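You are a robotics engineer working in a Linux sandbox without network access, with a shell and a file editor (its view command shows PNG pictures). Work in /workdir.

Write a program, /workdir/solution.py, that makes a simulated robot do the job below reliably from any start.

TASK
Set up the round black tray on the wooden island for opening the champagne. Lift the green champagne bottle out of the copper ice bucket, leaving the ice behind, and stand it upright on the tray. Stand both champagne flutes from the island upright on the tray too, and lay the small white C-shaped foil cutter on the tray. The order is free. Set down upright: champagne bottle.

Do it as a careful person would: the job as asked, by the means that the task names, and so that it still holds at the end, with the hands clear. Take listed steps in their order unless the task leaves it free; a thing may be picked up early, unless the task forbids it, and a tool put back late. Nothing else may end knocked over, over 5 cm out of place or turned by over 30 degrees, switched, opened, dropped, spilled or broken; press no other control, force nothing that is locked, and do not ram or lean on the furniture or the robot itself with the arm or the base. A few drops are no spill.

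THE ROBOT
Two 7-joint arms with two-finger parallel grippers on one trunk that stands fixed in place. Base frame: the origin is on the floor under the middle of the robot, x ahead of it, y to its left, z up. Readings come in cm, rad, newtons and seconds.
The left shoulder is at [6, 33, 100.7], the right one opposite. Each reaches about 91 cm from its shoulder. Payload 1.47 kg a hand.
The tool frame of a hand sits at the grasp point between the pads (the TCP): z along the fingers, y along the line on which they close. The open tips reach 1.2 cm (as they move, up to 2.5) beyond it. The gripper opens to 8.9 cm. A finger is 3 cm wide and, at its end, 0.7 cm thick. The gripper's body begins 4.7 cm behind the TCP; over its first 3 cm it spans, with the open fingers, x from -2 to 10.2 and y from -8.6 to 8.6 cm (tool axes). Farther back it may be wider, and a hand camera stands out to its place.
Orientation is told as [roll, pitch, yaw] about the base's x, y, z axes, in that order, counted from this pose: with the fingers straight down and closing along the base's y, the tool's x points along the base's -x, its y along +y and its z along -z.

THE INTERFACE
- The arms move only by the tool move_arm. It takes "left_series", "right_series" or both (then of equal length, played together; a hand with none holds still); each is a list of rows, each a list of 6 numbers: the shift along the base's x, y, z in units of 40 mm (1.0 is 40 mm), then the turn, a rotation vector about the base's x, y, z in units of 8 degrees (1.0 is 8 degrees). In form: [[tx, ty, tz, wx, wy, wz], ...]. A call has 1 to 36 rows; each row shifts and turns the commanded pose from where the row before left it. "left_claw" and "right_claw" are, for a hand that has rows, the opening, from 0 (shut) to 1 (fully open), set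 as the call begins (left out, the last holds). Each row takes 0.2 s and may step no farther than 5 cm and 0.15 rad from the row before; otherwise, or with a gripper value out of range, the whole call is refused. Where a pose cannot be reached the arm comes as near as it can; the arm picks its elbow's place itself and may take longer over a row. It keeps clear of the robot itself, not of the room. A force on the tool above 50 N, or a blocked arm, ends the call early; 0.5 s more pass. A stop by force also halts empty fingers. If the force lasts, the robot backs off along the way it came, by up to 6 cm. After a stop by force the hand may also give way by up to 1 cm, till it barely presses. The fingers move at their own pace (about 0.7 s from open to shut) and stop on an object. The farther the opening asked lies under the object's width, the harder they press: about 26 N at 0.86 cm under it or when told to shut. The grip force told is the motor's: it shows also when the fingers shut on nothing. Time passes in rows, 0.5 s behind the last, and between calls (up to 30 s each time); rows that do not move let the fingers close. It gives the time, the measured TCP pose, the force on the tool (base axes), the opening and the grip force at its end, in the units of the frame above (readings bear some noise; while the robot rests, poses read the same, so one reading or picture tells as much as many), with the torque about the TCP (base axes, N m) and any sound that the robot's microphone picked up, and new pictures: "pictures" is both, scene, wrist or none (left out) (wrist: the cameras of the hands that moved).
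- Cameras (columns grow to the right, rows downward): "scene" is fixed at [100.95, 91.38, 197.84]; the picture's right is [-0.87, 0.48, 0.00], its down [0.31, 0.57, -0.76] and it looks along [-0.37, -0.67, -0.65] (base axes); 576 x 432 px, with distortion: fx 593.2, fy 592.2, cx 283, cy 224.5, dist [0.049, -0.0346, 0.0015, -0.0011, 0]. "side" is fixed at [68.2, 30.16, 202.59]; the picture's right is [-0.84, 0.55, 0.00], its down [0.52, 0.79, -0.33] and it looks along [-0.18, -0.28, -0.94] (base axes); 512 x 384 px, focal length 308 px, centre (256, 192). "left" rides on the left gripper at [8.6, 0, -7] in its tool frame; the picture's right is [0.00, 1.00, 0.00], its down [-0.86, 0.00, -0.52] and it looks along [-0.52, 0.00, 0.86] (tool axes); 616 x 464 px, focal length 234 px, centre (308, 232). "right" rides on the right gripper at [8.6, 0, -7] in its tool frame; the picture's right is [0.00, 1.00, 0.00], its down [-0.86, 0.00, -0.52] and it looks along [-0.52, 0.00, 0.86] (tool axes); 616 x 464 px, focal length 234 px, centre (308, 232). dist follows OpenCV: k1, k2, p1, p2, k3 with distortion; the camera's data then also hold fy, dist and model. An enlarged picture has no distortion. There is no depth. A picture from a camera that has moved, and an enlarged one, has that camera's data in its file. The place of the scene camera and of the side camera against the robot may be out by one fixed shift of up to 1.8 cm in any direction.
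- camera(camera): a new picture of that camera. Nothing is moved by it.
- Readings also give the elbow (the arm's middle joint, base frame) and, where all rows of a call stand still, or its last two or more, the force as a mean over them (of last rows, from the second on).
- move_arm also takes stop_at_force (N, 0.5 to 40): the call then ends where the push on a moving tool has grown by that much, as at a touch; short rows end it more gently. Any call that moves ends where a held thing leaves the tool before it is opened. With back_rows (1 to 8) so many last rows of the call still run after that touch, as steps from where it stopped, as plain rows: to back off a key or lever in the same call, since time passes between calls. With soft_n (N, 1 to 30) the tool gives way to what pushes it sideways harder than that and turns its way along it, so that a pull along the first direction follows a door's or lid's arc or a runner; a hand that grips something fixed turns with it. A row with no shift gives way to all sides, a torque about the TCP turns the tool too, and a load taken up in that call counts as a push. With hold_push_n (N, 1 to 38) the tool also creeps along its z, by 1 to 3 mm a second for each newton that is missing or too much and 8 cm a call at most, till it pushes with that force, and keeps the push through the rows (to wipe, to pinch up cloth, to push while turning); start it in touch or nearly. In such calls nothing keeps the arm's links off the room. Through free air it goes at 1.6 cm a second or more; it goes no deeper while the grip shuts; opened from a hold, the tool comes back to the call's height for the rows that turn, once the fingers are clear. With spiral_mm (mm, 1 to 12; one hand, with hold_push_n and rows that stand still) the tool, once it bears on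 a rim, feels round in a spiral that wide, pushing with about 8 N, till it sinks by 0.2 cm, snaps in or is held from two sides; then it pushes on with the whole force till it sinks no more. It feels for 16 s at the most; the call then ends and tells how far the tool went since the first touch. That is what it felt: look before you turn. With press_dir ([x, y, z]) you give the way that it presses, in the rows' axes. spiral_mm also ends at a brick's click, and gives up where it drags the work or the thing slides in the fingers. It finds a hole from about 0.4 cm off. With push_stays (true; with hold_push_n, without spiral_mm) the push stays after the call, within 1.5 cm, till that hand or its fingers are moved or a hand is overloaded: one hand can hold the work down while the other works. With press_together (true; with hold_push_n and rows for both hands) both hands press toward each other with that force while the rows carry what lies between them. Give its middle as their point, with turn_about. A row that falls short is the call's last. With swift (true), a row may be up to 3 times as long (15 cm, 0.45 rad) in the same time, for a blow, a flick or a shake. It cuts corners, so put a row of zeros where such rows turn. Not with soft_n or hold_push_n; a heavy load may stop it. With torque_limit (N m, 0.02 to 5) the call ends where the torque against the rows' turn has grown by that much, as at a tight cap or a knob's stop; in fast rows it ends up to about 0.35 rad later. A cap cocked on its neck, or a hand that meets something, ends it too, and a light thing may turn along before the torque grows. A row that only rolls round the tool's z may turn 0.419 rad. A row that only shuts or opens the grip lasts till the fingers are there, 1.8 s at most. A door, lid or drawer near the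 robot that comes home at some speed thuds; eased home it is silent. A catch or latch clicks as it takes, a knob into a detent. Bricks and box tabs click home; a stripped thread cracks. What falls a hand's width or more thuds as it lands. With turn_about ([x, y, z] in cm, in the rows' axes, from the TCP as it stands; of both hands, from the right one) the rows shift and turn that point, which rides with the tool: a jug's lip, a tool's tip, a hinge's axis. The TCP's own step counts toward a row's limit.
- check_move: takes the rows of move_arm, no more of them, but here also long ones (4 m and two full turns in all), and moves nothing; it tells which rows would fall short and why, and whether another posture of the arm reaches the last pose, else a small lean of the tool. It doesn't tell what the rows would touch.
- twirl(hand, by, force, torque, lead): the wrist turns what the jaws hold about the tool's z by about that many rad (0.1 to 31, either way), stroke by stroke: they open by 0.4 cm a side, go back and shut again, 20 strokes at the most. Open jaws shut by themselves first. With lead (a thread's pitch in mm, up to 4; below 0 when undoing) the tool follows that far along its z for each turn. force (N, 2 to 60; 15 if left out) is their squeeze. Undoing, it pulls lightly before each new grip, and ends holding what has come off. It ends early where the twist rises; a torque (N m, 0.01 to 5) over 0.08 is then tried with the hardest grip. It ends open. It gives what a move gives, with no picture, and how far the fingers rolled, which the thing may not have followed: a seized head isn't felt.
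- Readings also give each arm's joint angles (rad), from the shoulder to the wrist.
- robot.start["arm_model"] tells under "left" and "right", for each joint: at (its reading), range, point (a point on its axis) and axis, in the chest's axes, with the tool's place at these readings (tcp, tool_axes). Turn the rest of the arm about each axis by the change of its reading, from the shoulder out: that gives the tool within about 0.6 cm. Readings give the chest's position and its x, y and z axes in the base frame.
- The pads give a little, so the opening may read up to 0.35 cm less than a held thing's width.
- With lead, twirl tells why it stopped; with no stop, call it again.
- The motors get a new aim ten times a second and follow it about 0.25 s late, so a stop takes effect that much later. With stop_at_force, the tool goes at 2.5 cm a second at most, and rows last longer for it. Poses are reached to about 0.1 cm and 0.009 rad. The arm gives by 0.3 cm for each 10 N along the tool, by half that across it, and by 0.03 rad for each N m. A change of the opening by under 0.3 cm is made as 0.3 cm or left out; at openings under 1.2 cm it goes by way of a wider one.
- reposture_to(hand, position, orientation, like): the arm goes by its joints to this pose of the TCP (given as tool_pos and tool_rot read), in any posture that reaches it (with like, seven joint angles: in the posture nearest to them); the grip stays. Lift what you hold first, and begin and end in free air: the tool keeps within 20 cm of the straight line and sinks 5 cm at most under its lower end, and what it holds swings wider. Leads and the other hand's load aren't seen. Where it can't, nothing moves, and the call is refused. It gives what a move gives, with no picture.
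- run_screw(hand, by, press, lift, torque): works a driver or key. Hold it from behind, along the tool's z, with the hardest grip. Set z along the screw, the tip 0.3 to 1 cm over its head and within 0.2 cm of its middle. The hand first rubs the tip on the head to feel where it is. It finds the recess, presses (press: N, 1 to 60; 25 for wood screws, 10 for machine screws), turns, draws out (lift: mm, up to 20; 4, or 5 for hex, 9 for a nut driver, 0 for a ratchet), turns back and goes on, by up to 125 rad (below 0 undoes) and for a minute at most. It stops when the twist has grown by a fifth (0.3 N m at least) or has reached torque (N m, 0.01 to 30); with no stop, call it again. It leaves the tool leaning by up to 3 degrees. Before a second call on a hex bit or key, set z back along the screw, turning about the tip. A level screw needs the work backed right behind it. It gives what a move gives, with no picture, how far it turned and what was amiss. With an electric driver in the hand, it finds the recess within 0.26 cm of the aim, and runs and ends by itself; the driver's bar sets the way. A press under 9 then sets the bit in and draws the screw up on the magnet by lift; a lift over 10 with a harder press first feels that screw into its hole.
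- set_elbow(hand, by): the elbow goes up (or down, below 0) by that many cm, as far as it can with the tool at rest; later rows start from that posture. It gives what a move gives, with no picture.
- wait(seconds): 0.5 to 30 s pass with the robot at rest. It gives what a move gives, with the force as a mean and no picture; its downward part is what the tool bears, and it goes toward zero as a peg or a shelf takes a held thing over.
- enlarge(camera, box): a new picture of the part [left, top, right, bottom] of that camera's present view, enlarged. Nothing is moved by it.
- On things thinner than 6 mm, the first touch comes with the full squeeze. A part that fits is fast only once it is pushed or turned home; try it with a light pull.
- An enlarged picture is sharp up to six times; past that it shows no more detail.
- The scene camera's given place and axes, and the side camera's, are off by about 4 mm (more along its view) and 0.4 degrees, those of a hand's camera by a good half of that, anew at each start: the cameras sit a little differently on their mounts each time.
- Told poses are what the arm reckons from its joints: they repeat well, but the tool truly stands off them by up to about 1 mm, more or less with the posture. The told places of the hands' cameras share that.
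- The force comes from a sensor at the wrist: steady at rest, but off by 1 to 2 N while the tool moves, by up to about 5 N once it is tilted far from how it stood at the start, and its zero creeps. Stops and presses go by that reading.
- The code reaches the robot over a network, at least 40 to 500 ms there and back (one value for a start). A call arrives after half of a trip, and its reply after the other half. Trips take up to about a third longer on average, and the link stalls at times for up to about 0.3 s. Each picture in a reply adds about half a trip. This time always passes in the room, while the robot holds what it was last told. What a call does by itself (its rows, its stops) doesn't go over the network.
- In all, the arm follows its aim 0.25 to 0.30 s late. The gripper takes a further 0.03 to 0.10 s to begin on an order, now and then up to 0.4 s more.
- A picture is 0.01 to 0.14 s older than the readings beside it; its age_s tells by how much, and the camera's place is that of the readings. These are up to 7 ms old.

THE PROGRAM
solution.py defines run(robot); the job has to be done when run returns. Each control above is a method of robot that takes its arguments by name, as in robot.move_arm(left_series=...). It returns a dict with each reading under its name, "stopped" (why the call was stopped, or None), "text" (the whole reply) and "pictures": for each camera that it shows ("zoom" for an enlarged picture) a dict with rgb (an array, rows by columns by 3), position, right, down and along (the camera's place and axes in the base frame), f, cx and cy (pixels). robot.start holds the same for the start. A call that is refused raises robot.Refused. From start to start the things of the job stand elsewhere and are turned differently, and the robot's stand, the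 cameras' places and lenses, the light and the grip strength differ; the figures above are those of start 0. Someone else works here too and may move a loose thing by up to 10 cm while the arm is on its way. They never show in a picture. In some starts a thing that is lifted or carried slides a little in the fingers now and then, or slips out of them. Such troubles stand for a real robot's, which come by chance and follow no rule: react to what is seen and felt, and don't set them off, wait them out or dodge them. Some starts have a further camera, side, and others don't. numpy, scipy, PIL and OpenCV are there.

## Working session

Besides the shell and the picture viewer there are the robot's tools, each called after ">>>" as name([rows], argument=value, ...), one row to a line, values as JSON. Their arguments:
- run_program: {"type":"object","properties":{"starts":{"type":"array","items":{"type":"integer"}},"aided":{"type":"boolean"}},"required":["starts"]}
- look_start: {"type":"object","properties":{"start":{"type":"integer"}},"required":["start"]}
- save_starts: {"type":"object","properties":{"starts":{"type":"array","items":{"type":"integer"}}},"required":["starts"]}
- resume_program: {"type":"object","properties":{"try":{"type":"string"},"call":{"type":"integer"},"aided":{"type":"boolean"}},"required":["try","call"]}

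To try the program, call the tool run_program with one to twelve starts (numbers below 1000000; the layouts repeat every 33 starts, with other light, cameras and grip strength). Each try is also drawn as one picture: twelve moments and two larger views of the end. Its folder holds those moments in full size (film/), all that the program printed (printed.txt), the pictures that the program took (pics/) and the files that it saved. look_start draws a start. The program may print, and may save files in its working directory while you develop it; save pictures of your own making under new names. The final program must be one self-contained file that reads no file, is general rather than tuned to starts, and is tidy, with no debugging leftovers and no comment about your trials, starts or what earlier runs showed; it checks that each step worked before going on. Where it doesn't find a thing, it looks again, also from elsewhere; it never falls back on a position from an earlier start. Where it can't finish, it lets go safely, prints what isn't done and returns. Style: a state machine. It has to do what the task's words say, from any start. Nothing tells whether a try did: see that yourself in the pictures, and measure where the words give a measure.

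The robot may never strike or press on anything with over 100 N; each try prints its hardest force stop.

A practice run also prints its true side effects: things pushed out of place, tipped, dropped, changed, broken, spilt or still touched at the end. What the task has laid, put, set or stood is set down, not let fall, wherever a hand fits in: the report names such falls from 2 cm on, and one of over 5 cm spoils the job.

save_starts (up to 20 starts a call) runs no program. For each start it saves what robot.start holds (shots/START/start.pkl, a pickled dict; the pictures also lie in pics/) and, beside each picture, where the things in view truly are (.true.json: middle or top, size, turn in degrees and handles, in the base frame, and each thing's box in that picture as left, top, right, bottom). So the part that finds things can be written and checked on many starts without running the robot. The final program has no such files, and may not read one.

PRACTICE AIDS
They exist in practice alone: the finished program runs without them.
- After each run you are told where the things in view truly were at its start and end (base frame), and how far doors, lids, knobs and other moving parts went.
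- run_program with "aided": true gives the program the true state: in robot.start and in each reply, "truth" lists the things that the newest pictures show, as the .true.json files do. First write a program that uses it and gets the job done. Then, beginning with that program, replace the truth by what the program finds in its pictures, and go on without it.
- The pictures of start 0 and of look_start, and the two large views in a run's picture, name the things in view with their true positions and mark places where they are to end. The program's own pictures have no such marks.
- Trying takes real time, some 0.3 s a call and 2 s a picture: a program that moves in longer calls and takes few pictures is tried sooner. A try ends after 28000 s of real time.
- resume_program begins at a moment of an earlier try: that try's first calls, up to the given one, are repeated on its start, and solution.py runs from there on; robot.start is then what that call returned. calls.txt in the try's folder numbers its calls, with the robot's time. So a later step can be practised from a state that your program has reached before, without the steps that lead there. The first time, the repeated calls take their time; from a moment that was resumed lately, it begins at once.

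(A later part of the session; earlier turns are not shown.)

>>> run_program(starts=[15,7,23,1,3,10,11,26,14,21,31,29], aided=true)

```text
start 15: the program ran to its end; ended at 286 s after 170 calls; force stops 0; side effects: none; picture: runs/024_start15/film.png
truly, at the start (base frame, cm): champagne bottle middle [42.1, -54.0, 112.0], turned 90.0 degrees; round tray middle [54.0, -15.0, 89.2], turned 90.0 degrees; foil cutter middle [33.7, 8.6, 88.6], turned 50.0 degrees; champagne flute middle [64.3, 22.7, 102.3], turned -133.0 degrees; champagne flute middle [78.9, 16.9, 102.3], turned -40.0 degrees; right bucket ring handle middle [43.0, -42.2, 103.3], turned to 0.1 degrees (shut 0.0, open 150.0); foil hood middle [42.6, -53.9, 127.3], turned 90.0 degrees; foil cutter jaw middle [35.7, 6.4, 88.6], turned to -0.0 degrees (shut 0.0, open 22.0); ice cube middle [41.0, -47.8, 94.8], turned -169.0 degrees; ice cube middle [37.9, -50.1, 94.8], turned -169.0 degrees; ice cube middle [45.4, -48.7, 94.4], turned 155.0 degrees; copper ice bucket middle [42.2, -54.3, 99.3], turned 86.0 degrees
truly, at the end (base frame, cm): champagne bottle middle [49.3, -23.5, 103.4], turned 106.0 degrees; round tray middle [54.0, -15.0, 89.2], turned 90.0 degrees; foil cutter middle [45.3, -11.5, 89.0], turned 167.0 degrees; champagne flute middle [62.6, -18.6, 102.7], turned 160.0 degrees; champagne flute middle [59.0, -6.6, 102.7], turned -64.0 degrees; foil hood middle [49.7, -23.3, 118.7], turned 106.0 degrees; right bucket ring handle middle [43.0, -42.2, 103.3], turned to 0.1 degrees (shut 0.0, open 150.0)
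truly, parts that move: right bucket ring handle turns from 0 (shut) to 150 (open) degrees: 0.1 at the start, 0.1 to 0.1 on the way, 0.1 at the end; foil cutter jaw turns from 0 (shut) to 22 (open) degrees: -0 at the start, -0 to -0 on the way, -0 at the end
['The tray is set up.']

start 7: the program ran to its end; ended at 220 s after 160 calls; force stops 0; side effects: none; picture: runs/024_start7/film.png
truly, at the start (base frame, cm): champagne bottle middle [52.1, -39.0, 112.0], turned 90.0 degrees; round tray middle [64.0, 0.0, 89.2], turned 90.0 degrees; foil cutter middle [42.9, 29.6, 88.6], turned -84.0 degrees; champagne flute middle [57.4, 25.8, 102.3], turned 113.0 degrees; champagne flute middle [77.2, 31.5, 102.3], turned 141.0 degrees; right bucket ring handle middle [53.1, -27.2, 103.3], turned to 0.1 degrees (shut 0.0, open 150.0); foil hood middle [52.6, -38.9, 127.3], turned 90.0 degrees; foil cutter jaw middle [39.9, 29.7, 88.5], turned to -0.0 degrees (shut 0.0, open 22.0)
truly, at the end (base frame, cm): champagne bottle middle [58.4, -7.7, 103.4], turned 120.0 degrees; round tray middle [64.0, 0.0, 89.2], turned 90.0 degrees; foil cutter middle [53.3, 2.5, 89.0], turned 60.0 degrees; champagne flute middle [73.2, -1.1, 102.7], turned 57.0 degrees; champagne flute middle [66.8, 9.4, 102.7], turned 121.0 degrees; foil hood middle [58.8, -7.4, 118.7], turned 120.0 degrees; right bucket ring handle middle [53.1, -27.2, 103.3], turned to 0.1 degrees (shut 0.0, open 150.0); copper ice bucket middle [52.2, -39.3, 99.3], turned 86.0 degrees; ice cube middle [47.9, -35.1, 94.8], turned -169.0 degrees
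truly, parts that move: right bucket ring handle turns from 0 (shut) to 150 (open) degrees: 0.1 at the start, 0.1 to 0.1 on the way, 0.1 at the end; foil cutter jaw turns from 0 (shut) to 22 (open) degrees: -0 at the start, -0 to -0 on the way, -0 at the end; left bucket ring handle turns from 0 (shut) to 150 (open) degrees: -0.1 at the start, -0.1 to -0.1 on the way, -0.1 at the end; right island drawer slides from 0 (shut) to 330 (open) mm: 0 at the start, 0 to 0 on the way, 0 at the end
['The tray is set up.']

start 23: the program ran to its end; ended at 220 s after 156 calls; force stops 0; side effects: none; picture: runs/024_start23/film.png
truly, at the start (base frame, cm): champagne bottle middle [37.1, -49.0, 112.0], turned 90.0 degrees; round tray middle [49.0, -10.0, 89.2], turned 90.0 degrees; foil cutter middle [27.4, -2.4, 88.6], turned 79.0 degrees; champagne flute middle [32.7, 17.8, 102.3], turned -158.0 degrees; champagne flute middle [75.2, 14.4, 102.3], turned 67.0 degrees; right bucket ring handle middle [38.1, -37.2, 103.3], turned to 0.1 degrees (shut 0.0, open 150.0); foil hood middle [37.6, -48.9, 127.3], turned 90.0 degrees; foil cutter jaw middle [30.3, -3.4, 88.6], turned to -0.0 degrees (shut 0.0, open 22.0); ice cube middle [32.9, -45.1, 94.8], turned -168.0 degrees; copper ice bucket middle [37.2, -49.3, 99.3], turned 86.0 degrees; ice cube middle [31.0, -49.1, 93.6], turned 99.0 degrees
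truly, at the end (base frame, cm): champagne bottle middle [42.6, -18.0, 103.4], turned 98.0 degrees; round tray middle [49.0, -10.0, 89.2], turned 90.0 degrees; foil cutter middle [38.8, -4.3, 89.0], turned 41.0 degrees; champagne flute middle [57.9, -12.9, 102.7], turned 147.0 degrees; champagne flute middle [54.0, -1.0, 102.7], turned 47.0 degrees; foil hood middle [43.0, -17.8, 118.7], turned 98.0 degrees; right bucket ring handle middle [38.1, -37.2, 103.3], turned to 0.1 degrees (shut 0.0, open 150.0); copper ice bucket middle [37.2, -49.3, 99.3], turned 86.0 degrees
truly, parts that move: right bucket ring handle turns from 0 (shut) to 150 (open) degrees: 0.1 at the start, 0.1 to 0.1 on the way, 0.1 at the end; foil cutter jaw turns from 0 (shut) to 22 (open) degrees: -0 at the start, -0 to -0 on the way, -0 at the end; left bucket ring handle turns from 0 (shut) to 150 (open) degrees: -0.1 at the start, -0.1 to -0.1 on the way, -0.1 at the end; right island drawer slides from 0 (shut) to 330 (open) mm: 0 at the start, 0 to 0 on the way, 0 at the end
['The tray is set up.']

start 1: the program ran to its end; ended at 263 s after 166 calls; force stops 0; side effects: none; picture: runs/024_start1/film.png
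truly, at the start (base frame, cm): champagne bottle middle [57.0, -39.0, 112.0], turned 90.0 degrees; round tray middle [69.0, 0.0, 89.2], turned 90.0 degrees; foil cutter middle [54.5, 24.0, 88.6], turned -65.0 degrees; champagne flute middle [54.7, 41.0, 102.3], turned 3.0 degrees; champagne flute middle [87.6, 37.7, 102.3], turned 33.0 degrees; right bucket ring handle middle [58.0, -27.2, 103.3], turned to 0.1 degrees (shut 0.0, open 150.0); foil hood middle [57.6, -38.9, 127.3], turned 90.0 degrees; foil cutter jaw middle [51.6, 23.1, 88.6], turned to -0.0 degrees (shut 0.0, open 22.0); ice cube middle [56.0, -32.8, 94.8], turned -169.0 degrees; copper ice bucket middle [57.2, -39.3, 99.3], turned 86.0 degrees; ice cube middle [60.4, -33.7, 94.4], turned 155.0 degrees
truly, at the end (base frame, cm): champagne bottle middle [67.0, -9.3, 103.4], turned 77.0 degrees; round tray middle [69.0, 0.0, 89.2], turned 90.0 degrees; foil cutter middle [60.7, 2.0, 89.0], turned -128.0 degrees; champagne flute middle [78.3, 0.3, 102.7], turned -34.0 degrees; champagne flute middle [71.4, 10.4, 102.7], turned 21.0 degrees; right bucket ring handle middle [58.0, -27.2, 103.3], turned to 0.1 degrees (shut 0.0, open 150.0); foil hood middle [67.5, -9.3, 118.7], turned 77.0 degrees; left bucket ring handle middle [56.3, -51.5, 103.3], turned to -0.1 degrees (shut 0.0, open 150.0)
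truly, parts that move: right bucket ring handle turns from 0 (shut) to 150 (open) degrees: 0.1 at the start, 0.1 to 0.1 on the way, 0.1 at the end; foil cutter jaw turns from 0 (shut) to 22 (open) degrees: -0 at the start, -0 to -0 on the way, -0 at the end; left bucket ring handle turns from 0 (shut) to 150 (open) degrees: -0.1 at the start, -0.1 to -0.1 on the way, -0.1 at the end; right island drawer slides from 0 (shut) to 330 (open) mm: 0 at the start, 0 to 0 on the way, 0 at the end
['The tray is set up.']

start 3: the program ran to its end; ended at 266 s after 174 calls; force stops 0; side effects: none; picture: runs/024_start3/film.png
truly, at the start (base frame, cm): champagne bottle middle [57.0, -44.0, 112.0], turned 90.0 degrees; round tray middle [69.0, -5.0, 89.2], turned 90.0 degrees; foil cutter middle [60.8, 31.2, 88.6], turned -84.0 degrees; champagne flute middle [59.2, 21.2, 102.3], turned -85.0 degrees; champagne flute middle [76.0, 25.8, 102.3], turned -118.0 degrees; right bucket ring handle middle [58.0, -32.2, 103.3], turned to 0.1 degrees (shut 0.0, open 150.0); foil hood middle [57.6, -43.9, 127.3], turned 90.0 degrees; ice cube middle [56.0, -37.8, 94.8], turned -169.0 degrees; copper ice bucket middle [57.2, -44.3, 99.3], turned 86.0 degrees; foil cutter jaw middle [57.8, 31.3, 88.6], turned to -0.0 degrees (shut 0.0, open 22.0); ice cube middle [51.0, -44.1, 93.6], turned 99.0 degrees; ice cube middle [60.4, -38.7, 94.4], turned 155.0 degrees
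truly, at the end (base frame, cm): champagne bottle middle [65.8, -13.9, 103.4], turned 96.0 degrees; round tray middle [69.0, -5.0, 89.2], turned 90.0 degrees; foil cutter middle [58.9, -1.1, 89.0], turned 16.0 degrees; champagne flute middle [78.4, -5.5, 102.7], turned -118.0 degrees; champagne flute middle [71.9, 5.2, 102.7], turned -131.0 degrees; foil hood middle [66.3, -13.7, 118.7], turned 96.0 degrees; right bucket ring handle middle [58.0, -32.2, 103.3], turned to 0.1 degrees (shut 0.0, open 150.0)
truly, parts that move: right bucket ring handle turns from 0 (shut) to 150 (open) degrees: 0.1 at the start, 0.1 to 0.1 on the way, 0.1 at the end; foil cutter jaw turns from 0 (shut) to 22 (open) degrees: -0 at the start, -0 to -0 on the way, -0 at the end; left bucket ring handle turns from 0 (shut) to 150 (open) degrees: -0.1 at the start, -0.1 to -0.1 on the way, -0.1 at the end; right island drawer slides from 0 (shut) to 330 (open) mm: 0 at the start, 0 to 0 on the way, 0 at the end
['The tray is set up.'] cutter put_back

start 10: the program ran to its end; ended at 258 s after 182 calls; force stops 0; side effects: none; picture: runs/024_start10/film.png
truly, at the start (base frame, cm): champagne bottle middle [52.1, -44.0, 112.0], turned 90.0 degrees; round tray middle [64.0, -5.0, 89.2], turned 90.0 degrees; foil cutter middle [56.4, 21.7, 88.6], turned 137.0 degrees; champagne flute middle [57.3, 31.7, 102.3], turned -129.0 degrees; champagne flute middle [89.8, 16.4, 102.3], turned -109.0 degrees; right bucket ring handle middle [53.0, -32.2, 103.3], turned to 0.1 degrees (shut 0.0, open 150.0); foil hood middle [52.6, -43.9, 127.3], turned 90.0 degrees; ice cube middle [51.0, -37.8, 94.8], turned -169.0 degrees; ice cube middle [47.9, -40.1, 94.8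], turned -169.0 degrees; copper ice bucket middle [52.2, -44.3, 99.3], turned 86.0 degrees; ice cube middle [55.4, -38.7, 94.4], turned 155.0 degrees; ice cube middle [46.0, -44.1, 93.6], turned 99.0 degrees; foil cutter jaw middle [58.7, 23.6, 88.6], turned to -0.0 degrees (shut 0.0, open 22.0)
truly, at the end (base frame, cm): champagne bottle middle [61.2, -13.7, 103.4], turned 98.0 degrees; round tray middle [64.0, -5.0, 89.2], turned 90.0 degrees; foil cutter middle [54.5, -2.9, 89.0], turned 164.0 degrees; champagne flute middle [72.9, -6.3, 102.7], turned 167.0 degrees; champagne flute middle [67.3, 4.5, 102.7], turned -114.0 degrees; foil hood middle [61.7, -13.5, 118.7], turned 98.0 degrees; right bucket ring handle middle [53.0, -32.2, 103.3], turned to 0.1 degrees (shut 0.0, open 150.0); copper ice bucket middle [52.2, -44.3, 99.3], turned 86.0 degrees
truly, parts that move: right bucket ring handle turns from 0 (shut) to 150 (open) degrees: 0.1 at the start, 0.1 to 0.1 on the way, 0.1 at the end; foil cutter jaw turns from 0 (shut) to 22 (open) degrees: -0 at the start, -0 to -0 on the way, -0 at the end; left bucket ring handle turns from 0 (shut) to 150 (open) degrees: -0.1 at the start, -0.1 to -0.1 on the way, -0.1 at the end
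['The tray is set up.'] unwound right; flute put_back

start 11: the program ran to its end; ended at 241 s after 164 calls; force stops 0; side effects: none; picture: runs/024_start11/film.png
truly, at the start (base frame, cm): champagne bottle middle [37.1, -59.0, 112.0], turned 90.0 degrees; round tray middle [49.0, -20.0, 89.2], turned 90.0 degrees; foil cutter middle [33.9, 2.3, 88.6], turned -102.0 degrees; champagne flute middle [31.6, 16.9, 102.3], turned -99.0 degrees; champagne flute middle [70.5, 15.2, 102.3], turned -36.0 degrees; right bucket ring handle middle [38.0, -47.2, 103.3], turned to 0.1 degrees (shut 0.0, open 150.0); foil hood middle [37.6, -58.9, 127.3], turned 90.0 degrees; foil cutter jaw middle [31.1, 3.4, 88.6], turned to -0.0 degrees (shut 0.0, open 22.0); copper ice bucket middle [37.2, -59.3, 99.3], turned 86.0 degrees
truly, at the end (base frame, cm): champagne bottle middle [42.8, -27.8, 103.4], turned 122.0 degrees; round tray middle [49.0, -20.0, 89.2], turned 90.0 degrees; foil cutter middle [40.7, -12.8, 89.0], turned -29.0 degrees; champagne flute middle [57.1, -23.8, 102.7], turned -167.0 degrees; champagne flute middle [54.6, -11.9, 102.7], turned -63.0 degrees; foil hood middle [43.1, -27.4, 118.7], turned 122.0 degrees; right bucket ring handle middle [38.0, -47.2, 103.3], turned to 0.1 degrees (shut 0.0, open 150.0)
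truly, parts that move: right bucket ring handle turns from 0 (shut) to 150 (open) degrees: 0.1 at the start, 0.1 to 0.1 on the way, 0.1 at the end; foil cutter jaw turns from 0 (shut) to 22 (open) degrees: -0 at the start, -0 to -0 on the way, -0 at the end
['The tray is set up.']

start 26: the program ran to its end; ended at 223 s after 158 calls; force stops 0; side effects: none; picture: runs/024_start26/film.png
truly, at the start (base frame, cm): champagne bottle middle [52.1, -39.0, 112.0], turned 90.0 degrees; round tray middle [64.0, 0.0, 89.2], turned 90.0 degrees; foil cutter middle [43.2, 26.6, 88.6], turned -74.0 degrees; champagne flute middle [44.9, 36.9, 102.3], turned -56.0 degrees; champagne flute middle [66.8, 31.1, 102.3], turned 79.0 degrees; right bucket ring handle middle [53.1, -27.2, 103.3], turned to 0.1 degrees (shut 0.0, open 150.0); foil hood middle [52.6, -38.9, 127.3], turned 90.0 degrees; copper ice bucket middle [52.2, -39.3, 99.3], turned 86.0 degrees; ice cube middle [55.4, -33.7, 94.4], turned 155.0 degrees; ice cube middle [46.0, -39.1, 93.6], turned 99.0 degrees; ice cube middle [47.1, -42.7, 94.8], turned -170.0 degrees
truly, at the end (base frame, cm): champagne bottle middle [61.8, -9.1, 103.4], turned 98.0 degrees; round tray middle [64.0, 0.0, 89.2], turned 90.0 degrees; foil cutter middle [54.1, 3.9, 89.0], turned -9.0 degrees; champagne flute middle [73.4, -0.4, 102.7], turned -114.0 degrees; champagne flute middle [66.6, 9.9, 102.7], turned 60.0 degrees; foil hood middle [62.3, -8.9, 118.7], turned 98.0 degrees; right bucket ring handle middle [53.1, -27.2, 103.3], turned to 0.1 degrees (shut 0.0, open 150.0); left bucket ring handle middle [51.4, -51.4, 103.3], turned to -0.1 degrees (shut 0.0, open 150.0); copper ice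 bucket middle [52.2, -39.3, 99.3], turned 86.0 degrees; ice cube middle [47.9, -35.1, 94.8], turned -169.0 degrees
truly, parts that move: right bucket ring handle turns from 0 (shut) to 150 (open) degrees: 0.1 at the start, 0.1 to 0.1 on the way, 0.1 at the end; left bucket ring handle turns from 0 (shut) to 150 (open) degrees: -0.1 at the start, -0.1 to -0.1 on the way, -0.1 at the end; foil cutter jaw turns from 0 (shut) to 22 (open) degrees: -0 at the start, -0 to -0 on the way, -0 at the end; right island drawer slides from 0 (shut) to 330 (open) mm: 0 at the start, 0 to 0 on the way, 0 at the end
['The tray is set up.']

start 14: the program ran to its end; ended at 414 s after 221 calls; force stops 0; side effects: none; picture: runs/024_start14/film.png
truly, at the start (base frame, cm): champagne bottle middle [57.1, -49.0, 112.0], turned 90.0 degrees; round tray middle [69.0, -10.0, 89.2], turned 90.0 degrees; foil cutter middle [47.3, 25.6, 88.6], turned -113.0 degrees; champagne flute middle [73.9, 31.5, 102.3], turned 10.0 degrees; champagne flute middle [59.7, 16.8, 102.3], turned -104.0 degrees; foil cutter jaw middle [44.8, 27.1, 88.5], turned to -0.0 degrees (shut 0.0, open 22.0)
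truly, at the end (base frame, cm): champagne bottle middle [63.0, -18.0, 103.4], turned 120.0 degrees; round tray middle [69.0, -10.0, 89.2], turned 90.0 degrees; foil cutter middle [58.1, -6.0, 89.0], turned 40.0 degrees; champagne flute middle [72.0, -0.3, 102.7], turned -12.0 degrees; champagne flute middle [77.8, -11.2, 102.7], turned -140.0 degrees; foil hood middle [63.4, -17.7, 118.7], turned 120.0 degrees; right bucket ring handle middle [58.0, -37.2, 103.3], turned to 0.1 degrees (shut 0.0, open 150.0)
truly, parts that move: foil cutter jaw turns from 0 (shut) to 22 (open) degrees: -0 at the start, -0 to -0 on the way, -0 at the end; right bucket ring handle turns from 0 (shut) to 150 (open) degrees: 0.1 at the start, 0.1 to 0.1 on the way, 0.1 at the end; left bucket ring handle turns from 0 (shut) to 150 (open) degrees: -0.1 at the start, -0.1 to -0.1 on the way, -0.1 at the end; right island drawer slides from 0 (shut) to 330 (open) mm: 0 at the start, 0 to 0 on the way, 0 at the end
['The tray is set up.'] flute put_back; flute put_back; flute put_back

start 21: the program ran to its end; ended at 241 s after 178 calls; force stops 0; side effects: none; picture: runs/024_start21/film.png
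truly, at the start (base frame, cm): champagne bottle middle [62.1, -39.0, 112.0], turned 90.0 degrees; round tray middle [74.0, 0.0, 89.2], turned 90.0 degrees; foil cutter middle [53.4, 23.5, 88.6], turned -80.0 degrees; champagne flute middle [60.8, 34.7, 102.3], turned 102.0 degrees; champagne flute middle [73.4, 36.3, 102.3], turned 45.0 degrees; right bucket ring handle middle [63.0, -27.2, 103.3], turned to 0.1 degrees (shut 0.0, open 150.0); foil hood middle [62.6, -38.9, 127.3], turned 90.0 degrees; ice cube middle [61.0, -32.8, 94.8], turned -169.0 degrees; ice cube middle [56.0, -39.1, 93.6], turned 99.0 degrees; copper ice bucket middle [62.2, -39.3, 99.3], turned 86.0 degrees
truly, at the end (base frame, cm): champagne bottle middle [71.1, -9.2, 103.4], turned 120.0 degrees; round tray middle [74.0, 0.0, 89.2], turned 90.0 degrees; foil cutter middle [65.4, 1.7, 89.0], turned -119.0 degrees; champagne flute middle [83.7, 0.2, 102.7], turned 63.0 degrees; champagne flute middle [76.1, 9.8, 102.7], turned 27.0 degrees; right bucket ring handle middle [63.0, -27.2, 103.3], turned to 0.1 degrees (shut 0.0, open 150.0); foil hood middle [71.5, -8.9, 118.7], turned 120.0 degrees
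truly, parts that move: right bucket ring handle turns from 0 (shut) to 150 (open) degrees: 0.1 at the start, 0.1 to 0.1 on the way, 0.1 at the end; left bucket ring handle turns from 0 (shut) to 150 (open) degrees: -0.1 at the start, -0.1 to -0.1 on the way, -0.1 at the end; foil cutter jaw turns from 0 (shut) to 22 (open) degrees: -0 at the start, -0 to -0 on the way, -0 at the end; right island drawer slides from 0 (shut) to 330 (open) mm: 0 at the start, 0 to 0 on the way, 0 at the end
['The tray is set up.'] unwound right; flute put_back

start 31: the program ran to its end; ended at 233 s after 169 calls; force stops 0; side effects: none; picture: runs/024_start31/film.png
truly, at the start (base frame, cm): champagne bottle middle [62.1, -44.0, 112.0], turned 90.0 degrees; round tray middle [74.0, -5.0, 89.2], turned 90.0 degrees; foil cutter middle [57.1, 18.5, 88.6], turned 117.0 degrees; champagne flute middle [72.1, 23.3, 102.3], turned -8.0 degrees; champagne flute middle [86.5, 33.8, 102.3], turned -174.0 degrees
truly, at the end (base frame, cm): champagne bottle middle [71.9, -14.5, 103.4], turned 76.0 degrees; round tray middle [74.0, -5.0, 89.2], turned 90.0 degrees; foil cutter middle [63.5, -2.2, 89.0], turned 68.0 degrees; champagne flute middle [82.5, -3.1, 102.7], turned -25.0 degrees; champagne flute middle [77.0, 4.9, 102.7], turned 147.0 degrees; foil hood middle [72.4, -14.5, 118.7], turned 76.0 degrees; right bucket ring handle middle [63.0, -32.2, 103.3], turned to 0.1 degrees (shut 0.0, open 150.0)
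truly, parts that move: right bucket ring handle turns from 0 (shut) to 150 (open) degrees: 0.1 at the start, 0.1 to 0.1 on the way, 0.1 at the end; foil cutter jaw turns from 0 (shut) to 22 (open) degrees: -0 at the start, -0 to -0 on the way, -0 at the end; right island drawer slides from 0 (shut) to 330 (open) mm: 0 at the start, 0 to 0 on the way, 0 at the end
['The tray is set up.'] flute put_back

start 29: the program ran to its end; ended at 256 s after 150 calls; force stops 0; side effects: none; picture: runs/024_start29/film.png
truly, at the start (base frame, cm): champagne bottle middle [52.1, -39.0, 112.0], turned 90.0 degrees; round tray middle [64.0, 0.0, 89.2], turned 90.0 degrees; foil cutter middle [46.9, 26.7, 88.6], turned -160.0 degrees; champagne flute middle [48.7, 36.1, 102.3], turned 66.0 degrees; champagne flute middle [60.1, 27.0, 102.3], turned 51.0 degrees; foil hood middle [52.6, -38.9, 127.3], turned 90.0 degrees; right bucket ring handle middle [53.1, -27.2, 103.3], turned to 0.1 degrees (shut 0.0, open 150.0)
truly, at the end (base frame, cm): champagne bottle middle [61.8, -9.2, 103.4], turned 86.0 degrees; round tray middle [64.0, 0.0, 89.2], turned 90.0 degrees; foil cutter middle [55.5, 3.5, 89.0], turned -88.0 degrees; champagne flute middle [66.1, 10.1, 102.7], turned 41.0 degrees; champagne flute middle [73.1, -0.2, 102.7], turned 4.0 degrees; foil hood middle [62.3, -9.1, 118.7], turned 86.0 degrees; right bucket ring handle middle [53.1, -27.2, 103.3], turned to 0.1 degrees (shut 0.0, open 150.0); copper ice bucket middle [52.2, -39.3, 99.3], turned 86.0 degrees; ice cube middle [47.9, -35.1, 94.8], turned -169.0 degrees
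truly, parts that move: right bucket ring handle turns from 0 (shut) to 150 (open) degrees: 0.1 at the start, 0.1 to 0.1 on the way, 0.1 at the end; foil cutter jaw turns from 0 (shut) to 22 (open) degrees: -0 at the start, -0 to -0 on the way, -0 at the end; left bucket ring handle turns from 0 (shut) to 150 (open) degrees: -0.1 at the start, -0.1 to -0.1 on the way, -0.1 at the end; right island drawer slides from 0 (shut) to 330 (open) mm: 0 at the start, 0 to 0 on the way, 0 at the end
['The tray is set up.'] flute put_back
```

```bash
cd /workdir && for d in runs/024_*; do echo "== $d"; grep "HANGS bottle" $d/debug.txt | sed 's/.*err//' | tr -s ' ' | tr '\n' ' ' | cut -c1-260; echo; awk '/STATE bottle grasp/{f=1} /STATE bottle carry/{f=0} /STATE bottle set_down/{f=1} /STATE bottle choose/{f=0} f&&/t=/' $d/debug.txt | sed 's/q=.*el=\[[^]]*\]//; s/.*, \([0-9.]*\)\] F=/z\1 F/; s/"stopped.*/STOP/' | tr -s ' ' | tr '\n' '|' | cut -c1-520; echo; done
```

```text
== runs/024_start1
 [ 0.13 0.02 0.34 -0. 1. ]  [ 0.01 0.04 0.34 -0. 0. ]  [-0.04 0.14 0.34 -0. 1. ]  [-0.03 0.14 0.32 -0. 0. ]  [ 0.06 0.12 0.31 -0. 0. ] 

z121.11 F[-0.6, -1.9, 0.2] gap=3.01 g=18.1 |z123.14 F[-0.8, -1.1, -12.4] gap=3.01 g=18.5 |z138.94 F[-0.9, -1.1, -12.7] gap=3.01 g=18.5 |z117.0 F[-1.1, -1.0, -12.6] gap=3.01 g=18.0 |z112.43 F[-1.0, -1.2, -7.0] gap=3.01 g=18.2 [STOP|z112.42 F[-0.7, -2.0, -3.9] gap=3.01 g=18.5 |z112.43 F[-0.4, -3.6, 3.0] gap=3.01 g=17.6 |z112.19 F[-2.3, -1.4, 1.7] gap=8.84 g=0.2 |z115.73 F[-1.1, -0.9, 0.1] gap=8.84 g=0.0 |

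== runs/024_start10
 [ 0.01 -0.08 -0.14 -0. 0. ]  [ 0.05 -0.04 -0.13 -0. 0. ]  [-0. -0.12 -0.04 -0. 1. ]  [-0.06 -0.16 -0.03 -0. 1. ]  [ 0.01 -0.12 -0.1 -0. 1. ] 

z120.63 F[-1.7, -1.9, -3.6] gap=2.99 g=27.2 |z122.51 F[-1.4, -2.3, -16.2] gap=2.99 g=27.5 |z137.86 F[-1.5, -2.6, -16.5] gap=2.99 g=27.1 |z115.83 F[-1.1, -3.0, -16.4] gap=2.99 g=27.2 |z112.07 F[-0.6, -3.0, -11.7] gap=2.99 g=27.0 [STOP|z112.08 F[0.0, -3.0, -8.5] gap=2.99 g=26.6 |z112.06 F[1.4, -2.6, -1.6] gap=2.99 g=26.7 |z111.9 F[-1.6, -3.2, -3.5] gap=8.88 g=0.1 |z115.54 F[-1.3, -3.3, -3.4] gap=8.88 g=0.1 |

== runs/024_start11
 [ 0.06 -0.03 0.13 -0. 1. ]  [ 0.04 0.06 0.15 -0. 1. ]  [ 0.04 -0.02 0.14 -0. 1. ]  [ 0.09 0.02 0.14 -0. 0. ]  [ 0.1 0.01 0.2 -0. 1. ] 

z120.86 F[-0.4, -0.1, 0.4] gap=2.96 g=26.7 |z122.81 F[0.4, -0.2, -12.7] gap=2.96 g=27.1 |z138.63 F[0.3, 0.0, -12.7] gap=2.96 g=26.6 |z116.42 F[0.3, 0.0, -12.6] gap=2.96 g=26.8 |z112.31 F[1.0, -0.9, -9.5] gap=2.96 g=26.9 [STOP|z112.28 F[0.7, -1.4, -5.3] gap=2.96 g=26.2 |z112.27 F[0.9, -2.6, 1.3] gap=2.96 g=26.8 |z112.2 F[-2.0, 0.8, 1.2] gap=8.88 g=0.1 |z115.83 F[0.2, 0.0, -0.1] gap=8.88 g=0.0 |

== runs/024_start14
 [ 0.08 0.03 -0.08 -0. 0. ]  [ 0.06 0.01 -0.03 -0. 0. ]  [ 0.01 0.04 -0.11 -0. 0. ]  [ 0.06 0.01 -0.1 -0. 0. ]  [ 0.02 0.06 -0.02 -0. 0. ] 

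z120.71 F[-0.3, -0.4, 0.3] gap=2.99 g=27.6 |z122.69 F[0.3, -0.2, -12.5] gap=2.99 g=27.3 |z138.52 F[0.3, -0.1, -12.5] gap=2.99 g=27.8 |z116.41 F[0.4, 0.2, -11.9] gap=2.99 g=27.0 |z112.16 F[1.2, 0.6, -7.2] gap=2.99 g=27.1 [STOP|z112.16 F[1.5, 0.4, -4.5] gap=3.04 g=26.8 |z112.15 F[2.9, 0.3, 2.8] gap=3.04 g=26.8 |z111.91 F[0.5, 0.4, 0.5] gap=8.88 g=0.0 |z115.54 F[0.6, 0.4, 0.6] gap=8.88 g=0.1 |

== runs/024_start15
 [ 0.17 0.01 0.01 -0. 0. ]  [ 0.09 -0.04 0.02 -0. 0. ]  [-0.02 -0.1 0.17 -0. 0. ]  [ 0.07 -0.08 -0.01 -0. 0. ]  [-0.06 -0.03 0.11 -0. 1. ] 

z120.84 F[-0.1, 0.1, 0.0] gap=3.0 g=26.3 |z122.7 F[0.2, -0.1, -13.7] gap=3.0 g=26.6 |z138.91 F[0.0, -0.3, -13.2] gap=3.04 g=25.9 |z116.71 F[-0.2, -0.1, -12.7] gap=3.04 g=25.2 |z112.37 F[0.7, -0.8, -10.7] gap=3.04 g=24.7 [STOP|z112.36 F[0.5, 0.1, -5.5] gap=3.04 g=25.5 |z112.37 F[2.7, -0.5, 2.0] gap=3.04 g=25.6 |z112.24 F[0.0, -0.1, 0.1] gap=8.87 g=0.1 |z115.8 F[0.2, 0.1, -0.2] gap=8.87 g=0.0 |

== runs/024_start21
 [ 0.34 -0.34 2.29 -0. 2. ]  [ 0.54 -0.15 2.25 -0. 2. ]  [ 0.42 -0.28 2.3 -0. 2. ]  [ 0.41 -0.06 2.24 -0. 2. ]  [ 0.43 -0.03 2.22 -0. 2. ] 

z120.52 F[-5.0, -0.1, -3.6] gap=3.09 g=26.8 |z122.85 F[-3.1, 0.9, 0.5] gap=2.79 g=6.5 |z138.09 F[-3.8, -0.5, -13.3] gap=2.75 g=23.1 |z116.42 F[-3.2, -0.5, -12.0] gap=2.79 g=23.2 |z114.41 F[-3.0, -0.4, -7.4] gap=2.79 g=23.5 [STOP|z114.41 F[-3.2, -0.3, -4.8] gap=2.79 g=23.6 |z114.41 F[-3.5, -0.5, 1.5] gap=2.79 g=23.3 |z114.53 F[-5.1, 0.3, 3.6] gap=8.87 g=0.0 |z117.94 F[-2.9, -0.7, 1.0] gap=8.87 g=0.0 |

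== runs/024_start23
 [ 0.34 -0.19 0.89 -0. 3. ]  [ 0.39 -0.14 0.92 -0. 3. ]  [ 0.35 -0.14 0.86 -0. 2. ]  [ 0.35 -0.13 0.89 -0. 3. ]  [ 0.45 -0.08 0.94 -0. 3. ] 

z121.25 F[2.0, -2.2, 1.7] gap=3.63 g=14.2 |z123.22 F[0.6, -0.8, -12.5] gap=3.19 g=15.8 |z138.89 F[0.6, -1.2, -12.2] gap=3.19 g=16.0 |z116.87 F[0.9, -1.7, -12.3] gap=3.16 g=15.7 |z112.99 F[0.4, -0.7, -9.8] gap=3.16 g=15.2 [STOP|z112.99 F[0.5, -0.9, -5.2] gap=3.16 g=16.3 |z112.99 F[-0.2, -2.0, 3.4] gap=3.16 g=16.1 |z113.3 F[-1.8, -0.1, 4.0] gap=8.87 g=0.0 |z116.49 F[0.6, -0.9, 0.8] gap=8.87 g=0.0 |

== runs/024_start26
 [ 0.03 -0.14 0.3 -0. 1. ]  [-0.09 -0.03 0.35 -0. 0. ]  [-0.04 -0.04 0.36 -0. 1. ]  [-0.05 -0.07 0.44 -0. 1. ]  [ 0.03 -0.12 0.38 -0. 1. ] 

z121.08 F[1.7, -0.1, 1.8] gap=3.2 g=20.5 |z123.08 F[0.2, 0.3, -12.3] gap=3.2 g=21.2 |z138.2 F[-0.3, 0.5, -12.7] gap=3.2 g=21.0 |z116.14 F[0.1, 0.2, -12.6] gap=3.2 g=20.7 |z112.49 F[0.7, 0.2, -7.2] gap=3.2 g=21.2 [STOP|z112.49 F[1.0, 0.7, -4.0] gap=3.2 g=20.8 |z112.49 F[1.6, 1.8, 3.5] gap=3.2 g=20.6 |z112.31 F[-0.1, -0.1, 0.4] gap=8.89 g=0.0 |z115.87 F[-0.2, -0.1, 0.5] gap=8.89 g=0.0 |

== runs/024_start29
 [ 0.04 -0.1 0.04 -0. 0. ]  [ 0.01 -0.09 0.12 -0. 0. ]  [-0.02 -0.1 0.21 -0. 0. ]  [-0.06 -0.03 0.25 -0. 1. ]  [-0.02 -0.08 0.11 -0. 0. ] 

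z120.92 F[-1.8, 1.3, 2.5] gap=3.04 g=18.7 |z122.92 F[-3.9, 2.0, -10.6] gap=3.04 g=18.3 |z138.44 F[-4.1, 1.9, -10.4] gap=3.04 g=18.5 |z116.34 F[-3.9, 1.5, -10.2] gap=3.07 g=17.9 |z112.35 F[-3.4, 1.8, -5.9] gap=3.07 g=18.1 [STOP|z112.36 F[-2.6, 1.3, -2.1] gap=3.07 g=18.0 |z112.36 F[-1.0, 1.0, 3.9] gap=3.07 g=18.1 |z112.1 F[-3.8, 1.6, 2.7] gap=8.88 g=0.1 |z115.73 F[-3.7, 1.7, 2.3] gap=8.88 g=0.1 |

== runs/024_start3
 [ 0.54 -0.13 2.13 -0. 2. ]  [ 0.58 -0.02 2.05 -0. 2. ]  [ 0.41 -0.15 2.08 -0. 2. ]  [ 0.4 -0.26 2.11 -0. 2. ]  [ 0.31 -0.12 2.12 -0. 1. ] 

z120.57 F[1.0, 0.5, 1.1] gap=3.2 g=24.1 |z122.7 F[1.3, -0.7, 3.1] gap=2.85 g=23.6 |z138.13 F[0.2, -0.5, -12.3] gap=2.81 g=23.1 |z115.8 F[0.5, -0.5, -12.0] gap=2.81 g=23.7 |z114.2 F[0.5, -0.4, -7.1] gap=2.81 g=23.8 [STOP|z114.19 F[-0.7, -1.5, -4.2] gap=2.81 g=23.4 |z114.19 F[-0.6, -1.3, 3.2] gap=2.81 g=24.0 |z114.36 F[-1.7, -0.3, 3.4] gap=8.89 g=0.1 |z117.65 F[0.1, -0.5, 1.0] gap=8.89 g=0.1 |

== runs/024_start31
 [ 0.05 0.16 0.18 -0. 1. ]  [ 0.1 0.13 0.12 -0. 0. ]  [ 0.04 0.13 0.04 -0. 0. ]  [ 0.07 0.2 0.08 -0. 0. ]  [-0.01 0.19 0.11 -0. 0. ] 

z120.9 F[0.4, 0.3, 0.9] gap=2.96 g=28.6 |z122.81 F[0.5, -0.2, -12.6] gap=2.96 g=27.7 |z138.18 F[0.6, 0.1, -12.6] gap=2.96 g=27.9 |z116.0 F[0.1, 0.3, -12.5] gap=2.96 g=27.5 |z112.24 F[0.6, -1.4, -5.7] gap=2.99 g=27.3 [STOP|z112.23 F[0.0, -1.5, -3.9] gap=2.99 g=27.0 |z112.2 F[1.4, -2.5, 2.1] gap=2.99 g=26.9 |z111.97 F[-1.5, 0.6, 2.7] gap=8.87 g=0.0 |z115.43 F[0.2, -0.4, 0.5] gap=8.87 g=0.1 |

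== runs/024_start7
 [ 0.07 0.04 -0.18 -0. 0. ]  [ 0.01 -0.1 -0.12 -0. 1. ]  [ 0.03 -0.07 -0.15 -0. 0. ]  [-0.01 -0.14 -0.08 -0. 1. ]  [ 0.02 -0.17 -0.18 -0. 1. ] 

z120.58 F[-2.1, 1.0, -0.2] gap=3.05 g=26.1 |z122.6 F[-1.9, 0.3, -13.2] gap=3.05 g=26.8 |z137.22 F[-1.8, 0.7, -13.1] gap=3.05 g=26.7 |z115.15 F[-1.8, 1.4, -13.3] gap=3.05 g=26.0 |z112.06 F[-0.9, 1.5, -7.1] gap=3.05 g=26.3 [STOP|z112.06 F[-0.5, 1.6, -4.7] gap=3.05 g=26.4 |z112.05 F[0.9, 2.3, 2.0] gap=3.05 g=26.7 |z111.89 F[-1.5, 1.6, -0.6] gap=8.88 g=0.0 |z115.48 F[-1.5, 1.5, -0.3] gap=8.88 g=0.0 |
```

View /workdir/runs/024_start14/film.png

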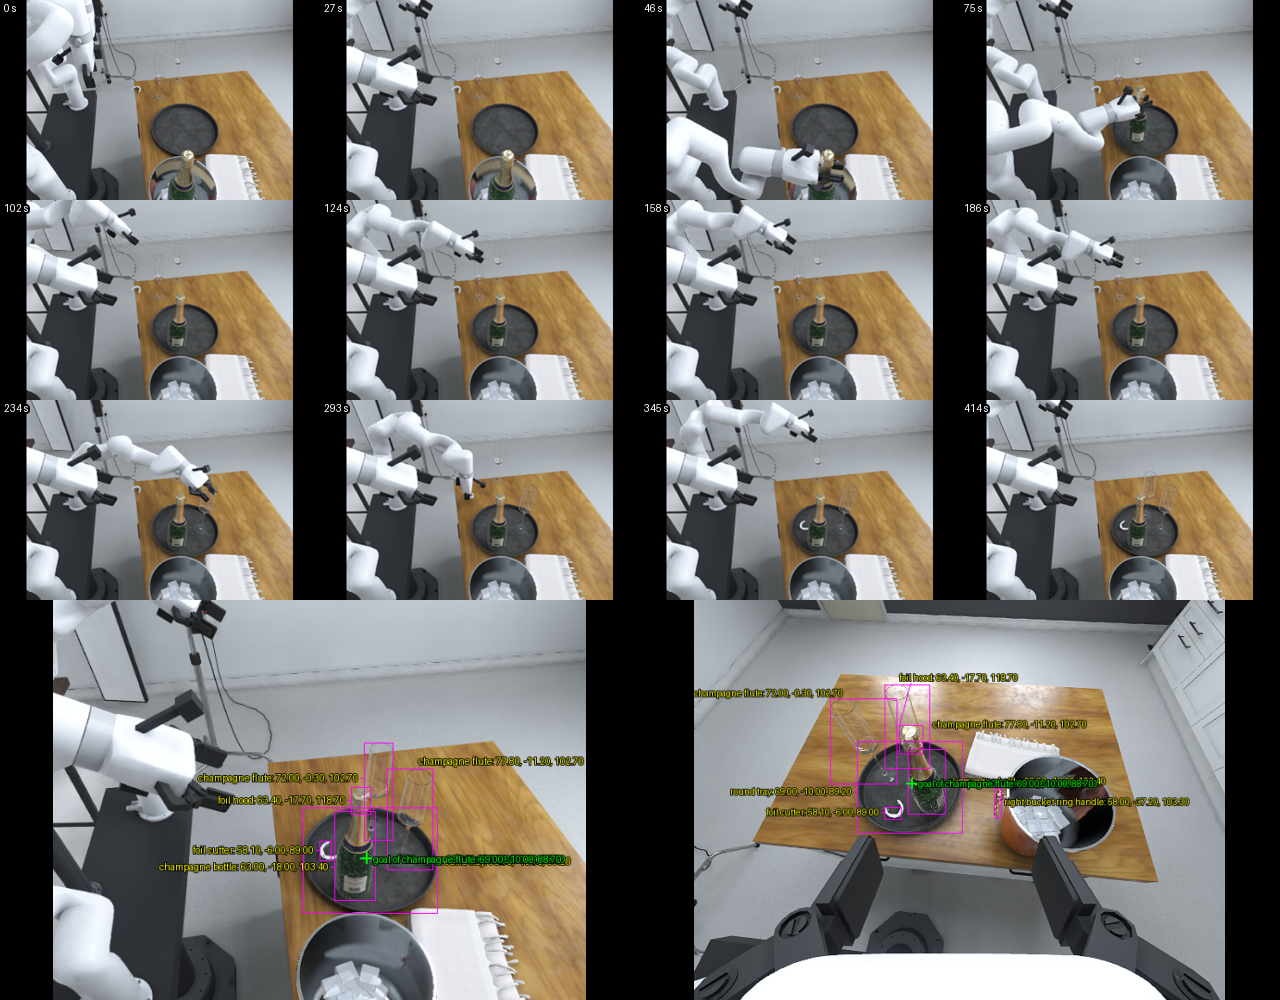

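```bash
cd /workdir && for n in 23 26 21 3 1 29; do d=runs/024_start$n; echo "== $d"; awk '/STATE bottle close_in/{f=1} /STATE bottle carry/{f=0} f' $d/debug.txt | grep -v pic | sed 's/q=.*el=\[[^]]*\]//' | tr -s ' ' | cut -c1-150 | grep -v "FIT\|STATE" | tail -7; done; echo; grep -h "NOTE bottle close_in" runs/024_*/debug.txt | sed 's/.*err//' | tr -s ' ' | awk 'NR%3==0' | tr '\n' ' '
```

```text
== runs/024_start23
 t=39.5 r p=[35.5, -47.92, 122.8] F=[0.9, -0.8, 0.5] gap=8.87 g=0.0 
 NOTE bottle close_in | bottle [ 36.73 -48.64 97.39 0. ] err [-0.37 0.36 0.39 -0. 0. ]
 t=41.6 r p=[39.14, -49.85, 121.21] F=[0.7, -0.8, 0.3] gap=8.87 g=0.0 
 t=43.4 r p=[39.17, -49.89, 121.25] F=[2.0, -2.2, 1.7] gap=3.63 g=14.2 
 t=46.0 r p=[39.1, -49.84, 123.22] F=[0.6, -0.8, -12.5] gap=3.19 g=15.8 
 t=49.3 r p=[39.36, -49.79, 138.89] F=[0.6, -1.2, -12.2] gap=3.19 g=16.0 
 HANGS bottle True slide 0.00 err [ 0.34 -0.19 0.89 -0. 3. ]
== runs/024_start26
 t=33.1 r p=[50.17, -38.84, 122.65] F=[0.0, -0.1, 0.6] gap=8.89 g=0.1 
 NOTE bottle close_in | bottle [ 51.6 -38.98 97.28 0. ] err [-0.5 0.02 0.28 -0. 0. ]
 t=35.0 r p=[54.23, -39.31, 121.05] F=[0.0, 0.0, 0.3] gap=8.89 g=0.1 
 t=36.9 r p=[54.29, -39.31, 121.08] F=[1.7, -0.1, 1.8] gap=3.2 g=20.5 
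 t=39.5 r p=[54.21, -39.31, 123.08] F=[0.2, 0.3, -12.3] gap=3.2 g=21.2 
 t=43.2 r p=[54.51, -39.29, 138.2] F=[-0.3, 0.5, -12.7] gap=3.2 g=21.0 
 HANGS bottle True slide 0.00 err [ 0.03 -0.14 0.3 -0. 1. ]
== runs/024_start21
 t=36.0 r p=[60.85, -38.23, 122.24] F=[-4.0, -0.3, 0.0] gap=8.87 g=0.0 
 NOTE bottle close_in | bottle [ 62.29 -39.07 96.8 0. ] err [ 0.19 -0.07 -0.2 -0. 0. ]
 t=37.8 r p=[64.62, -40.42, 120.64] F=[-5.3, 0.3, 1.8] gap=8.87 g=0.0 
 t=40.4 r p=[64.65, -40.47, 120.52] F=[-5.0, -0.1, -3.6] gap=3.09 g=26.8 
 t=42.2 r p=[64.67, -40.26, 122.85] F=[-3.1, 0.9, 0.5] gap=2.79 g=6.5 
 t=45.8 r p=[64.64, -40.85, 138.09] F=[-3.8, -0.5, -13.3] gap=2.75 g=23.1 
 HANGS bottle True slide 0.00 err [ 0.34 -0.34 2.29 -0. 2. ]
== runs/024_start3
 t=42.4 r p=[55.73, -43.86, 122.2] F=[0.4, -0.9, 0.7] gap=8.89 g=0.1 
 NOTE bottle close_in | bottle [ 57. -44.17 96.82 0. ] err [ 0. -0.17 -0.18 -0. 0. ]
 t=44.7 r p=[59.59, -44.75, 120.56] F=[-0.4, -0.5, 0.5] gap=8.89 g=0.0 
 t=46.6 r p=[59.59, -44.7, 120.57] F=[1.0, 0.5, 1.1] gap=3.2 g=24.1 
 t=49.3 r p=[59.59, -44.75, 122.7] F=[1.3, -0.7, 3.1] gap=2.85 g=23.6 
 t=53.5 r p=[59.58, -44.71, 138.13] F=[0.2, -0.5, -12.3] gap=2.81 g=23.1 
 HANGS bottle True slide 0.00 err [ 0.54 -0.13 2.13 -0. 2. ]
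== runs/024_start1
 t=33.3 r p=[55.54, -38.55, 122.59] F=[-0.8, -1.2, 0.3] gap=8.87 g=0.1 
 NOTE bottle close_in | bottle [ 57.08 -38.8 97.27 0. ] err [ 0.08 0.2 0.27 -0. 0. ]
 t=35.6 r p=[59.81, -39.1, 121.14] F=[-1.4, -0.8, 0.7] gap=8.87 g=0.0 
 t=37.6 r p=[59.76, -39.14, 121.11] F=[-0.6, -1.9, 0.2] gap=3.01 g=18.1 
 t=40.4 r p=[59.75, -39.12, 123.14] F=[-0.8, -1.1, -12.4] gap=3.01 g=18.5 
 t=44.8 r p=[59.81, -39.08, 138.94] F=[-0.9, -1.1, -12.7] gap=3.01 g=18.5 
 HANGS bottle True slide 0.00 err [ 0.13 0.02 0.34 -0. 1. ]
== runs/024_start29
 t=34.7 r p=[50.44, -38.77, 122.51] F=[-3.8, 1.7, 2.5] gap=8.88 g=0.0 
 NOTE bottle close_in | bottle [ 51.86 -38.98 97.11 0. ] err [-0.24 0.02 0.11 -0. 0. ]
 t=37.2 r p=[54.54, -39.3, 120.91] F=[-3.7, 1.7, 2.8] gap=8.88 g=0.0 
 t=39.5 r p=[54.56, -39.33, 120.92] F=[-1.8, 1.3, 2.5] gap=3.04 g=18.7 
 t=42.4 r p=[54.51, -39.34, 122.92] F=[-3.9, 2.0, -10.6] gap=3.04 g=18.3 
 t=46.7 r p=[54.52, -39.32, 138.44] F=[-4.1, 1.9, -10.4] gap=3.04 g=18.5 
 HANGS bottle True slide 0.00 err [ 0.04 -0.1 0.04 -0. 0. ]

 [ 0.08 0.2 0.27 -0. 0. ]  [ 0.26 -0.22 -0.2 -0. 0. ]  [ 0.14 0.09 0.12 -0. 0. ]  [ 0.17 0.05 -0.06 -0. 0. ]  [-0.08 -0.04 0.06 -0. 0. ]  [ 0.19 -0.07 -0.2 -0. 0. ]  [-0.37 0.36 0.39 -0. 0. ]  [-0.5 0.02 0.28 -0. 0. ]  [-0.24 0.02 0.11 -0. 0. ]  [ 0. -0.17 -0.18 -0. 0. ]  [ 0.43 -0.07 0.06 -0. 0. ]  [ 0.27 -0.25 -0.2 -0. 0. ] 
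```

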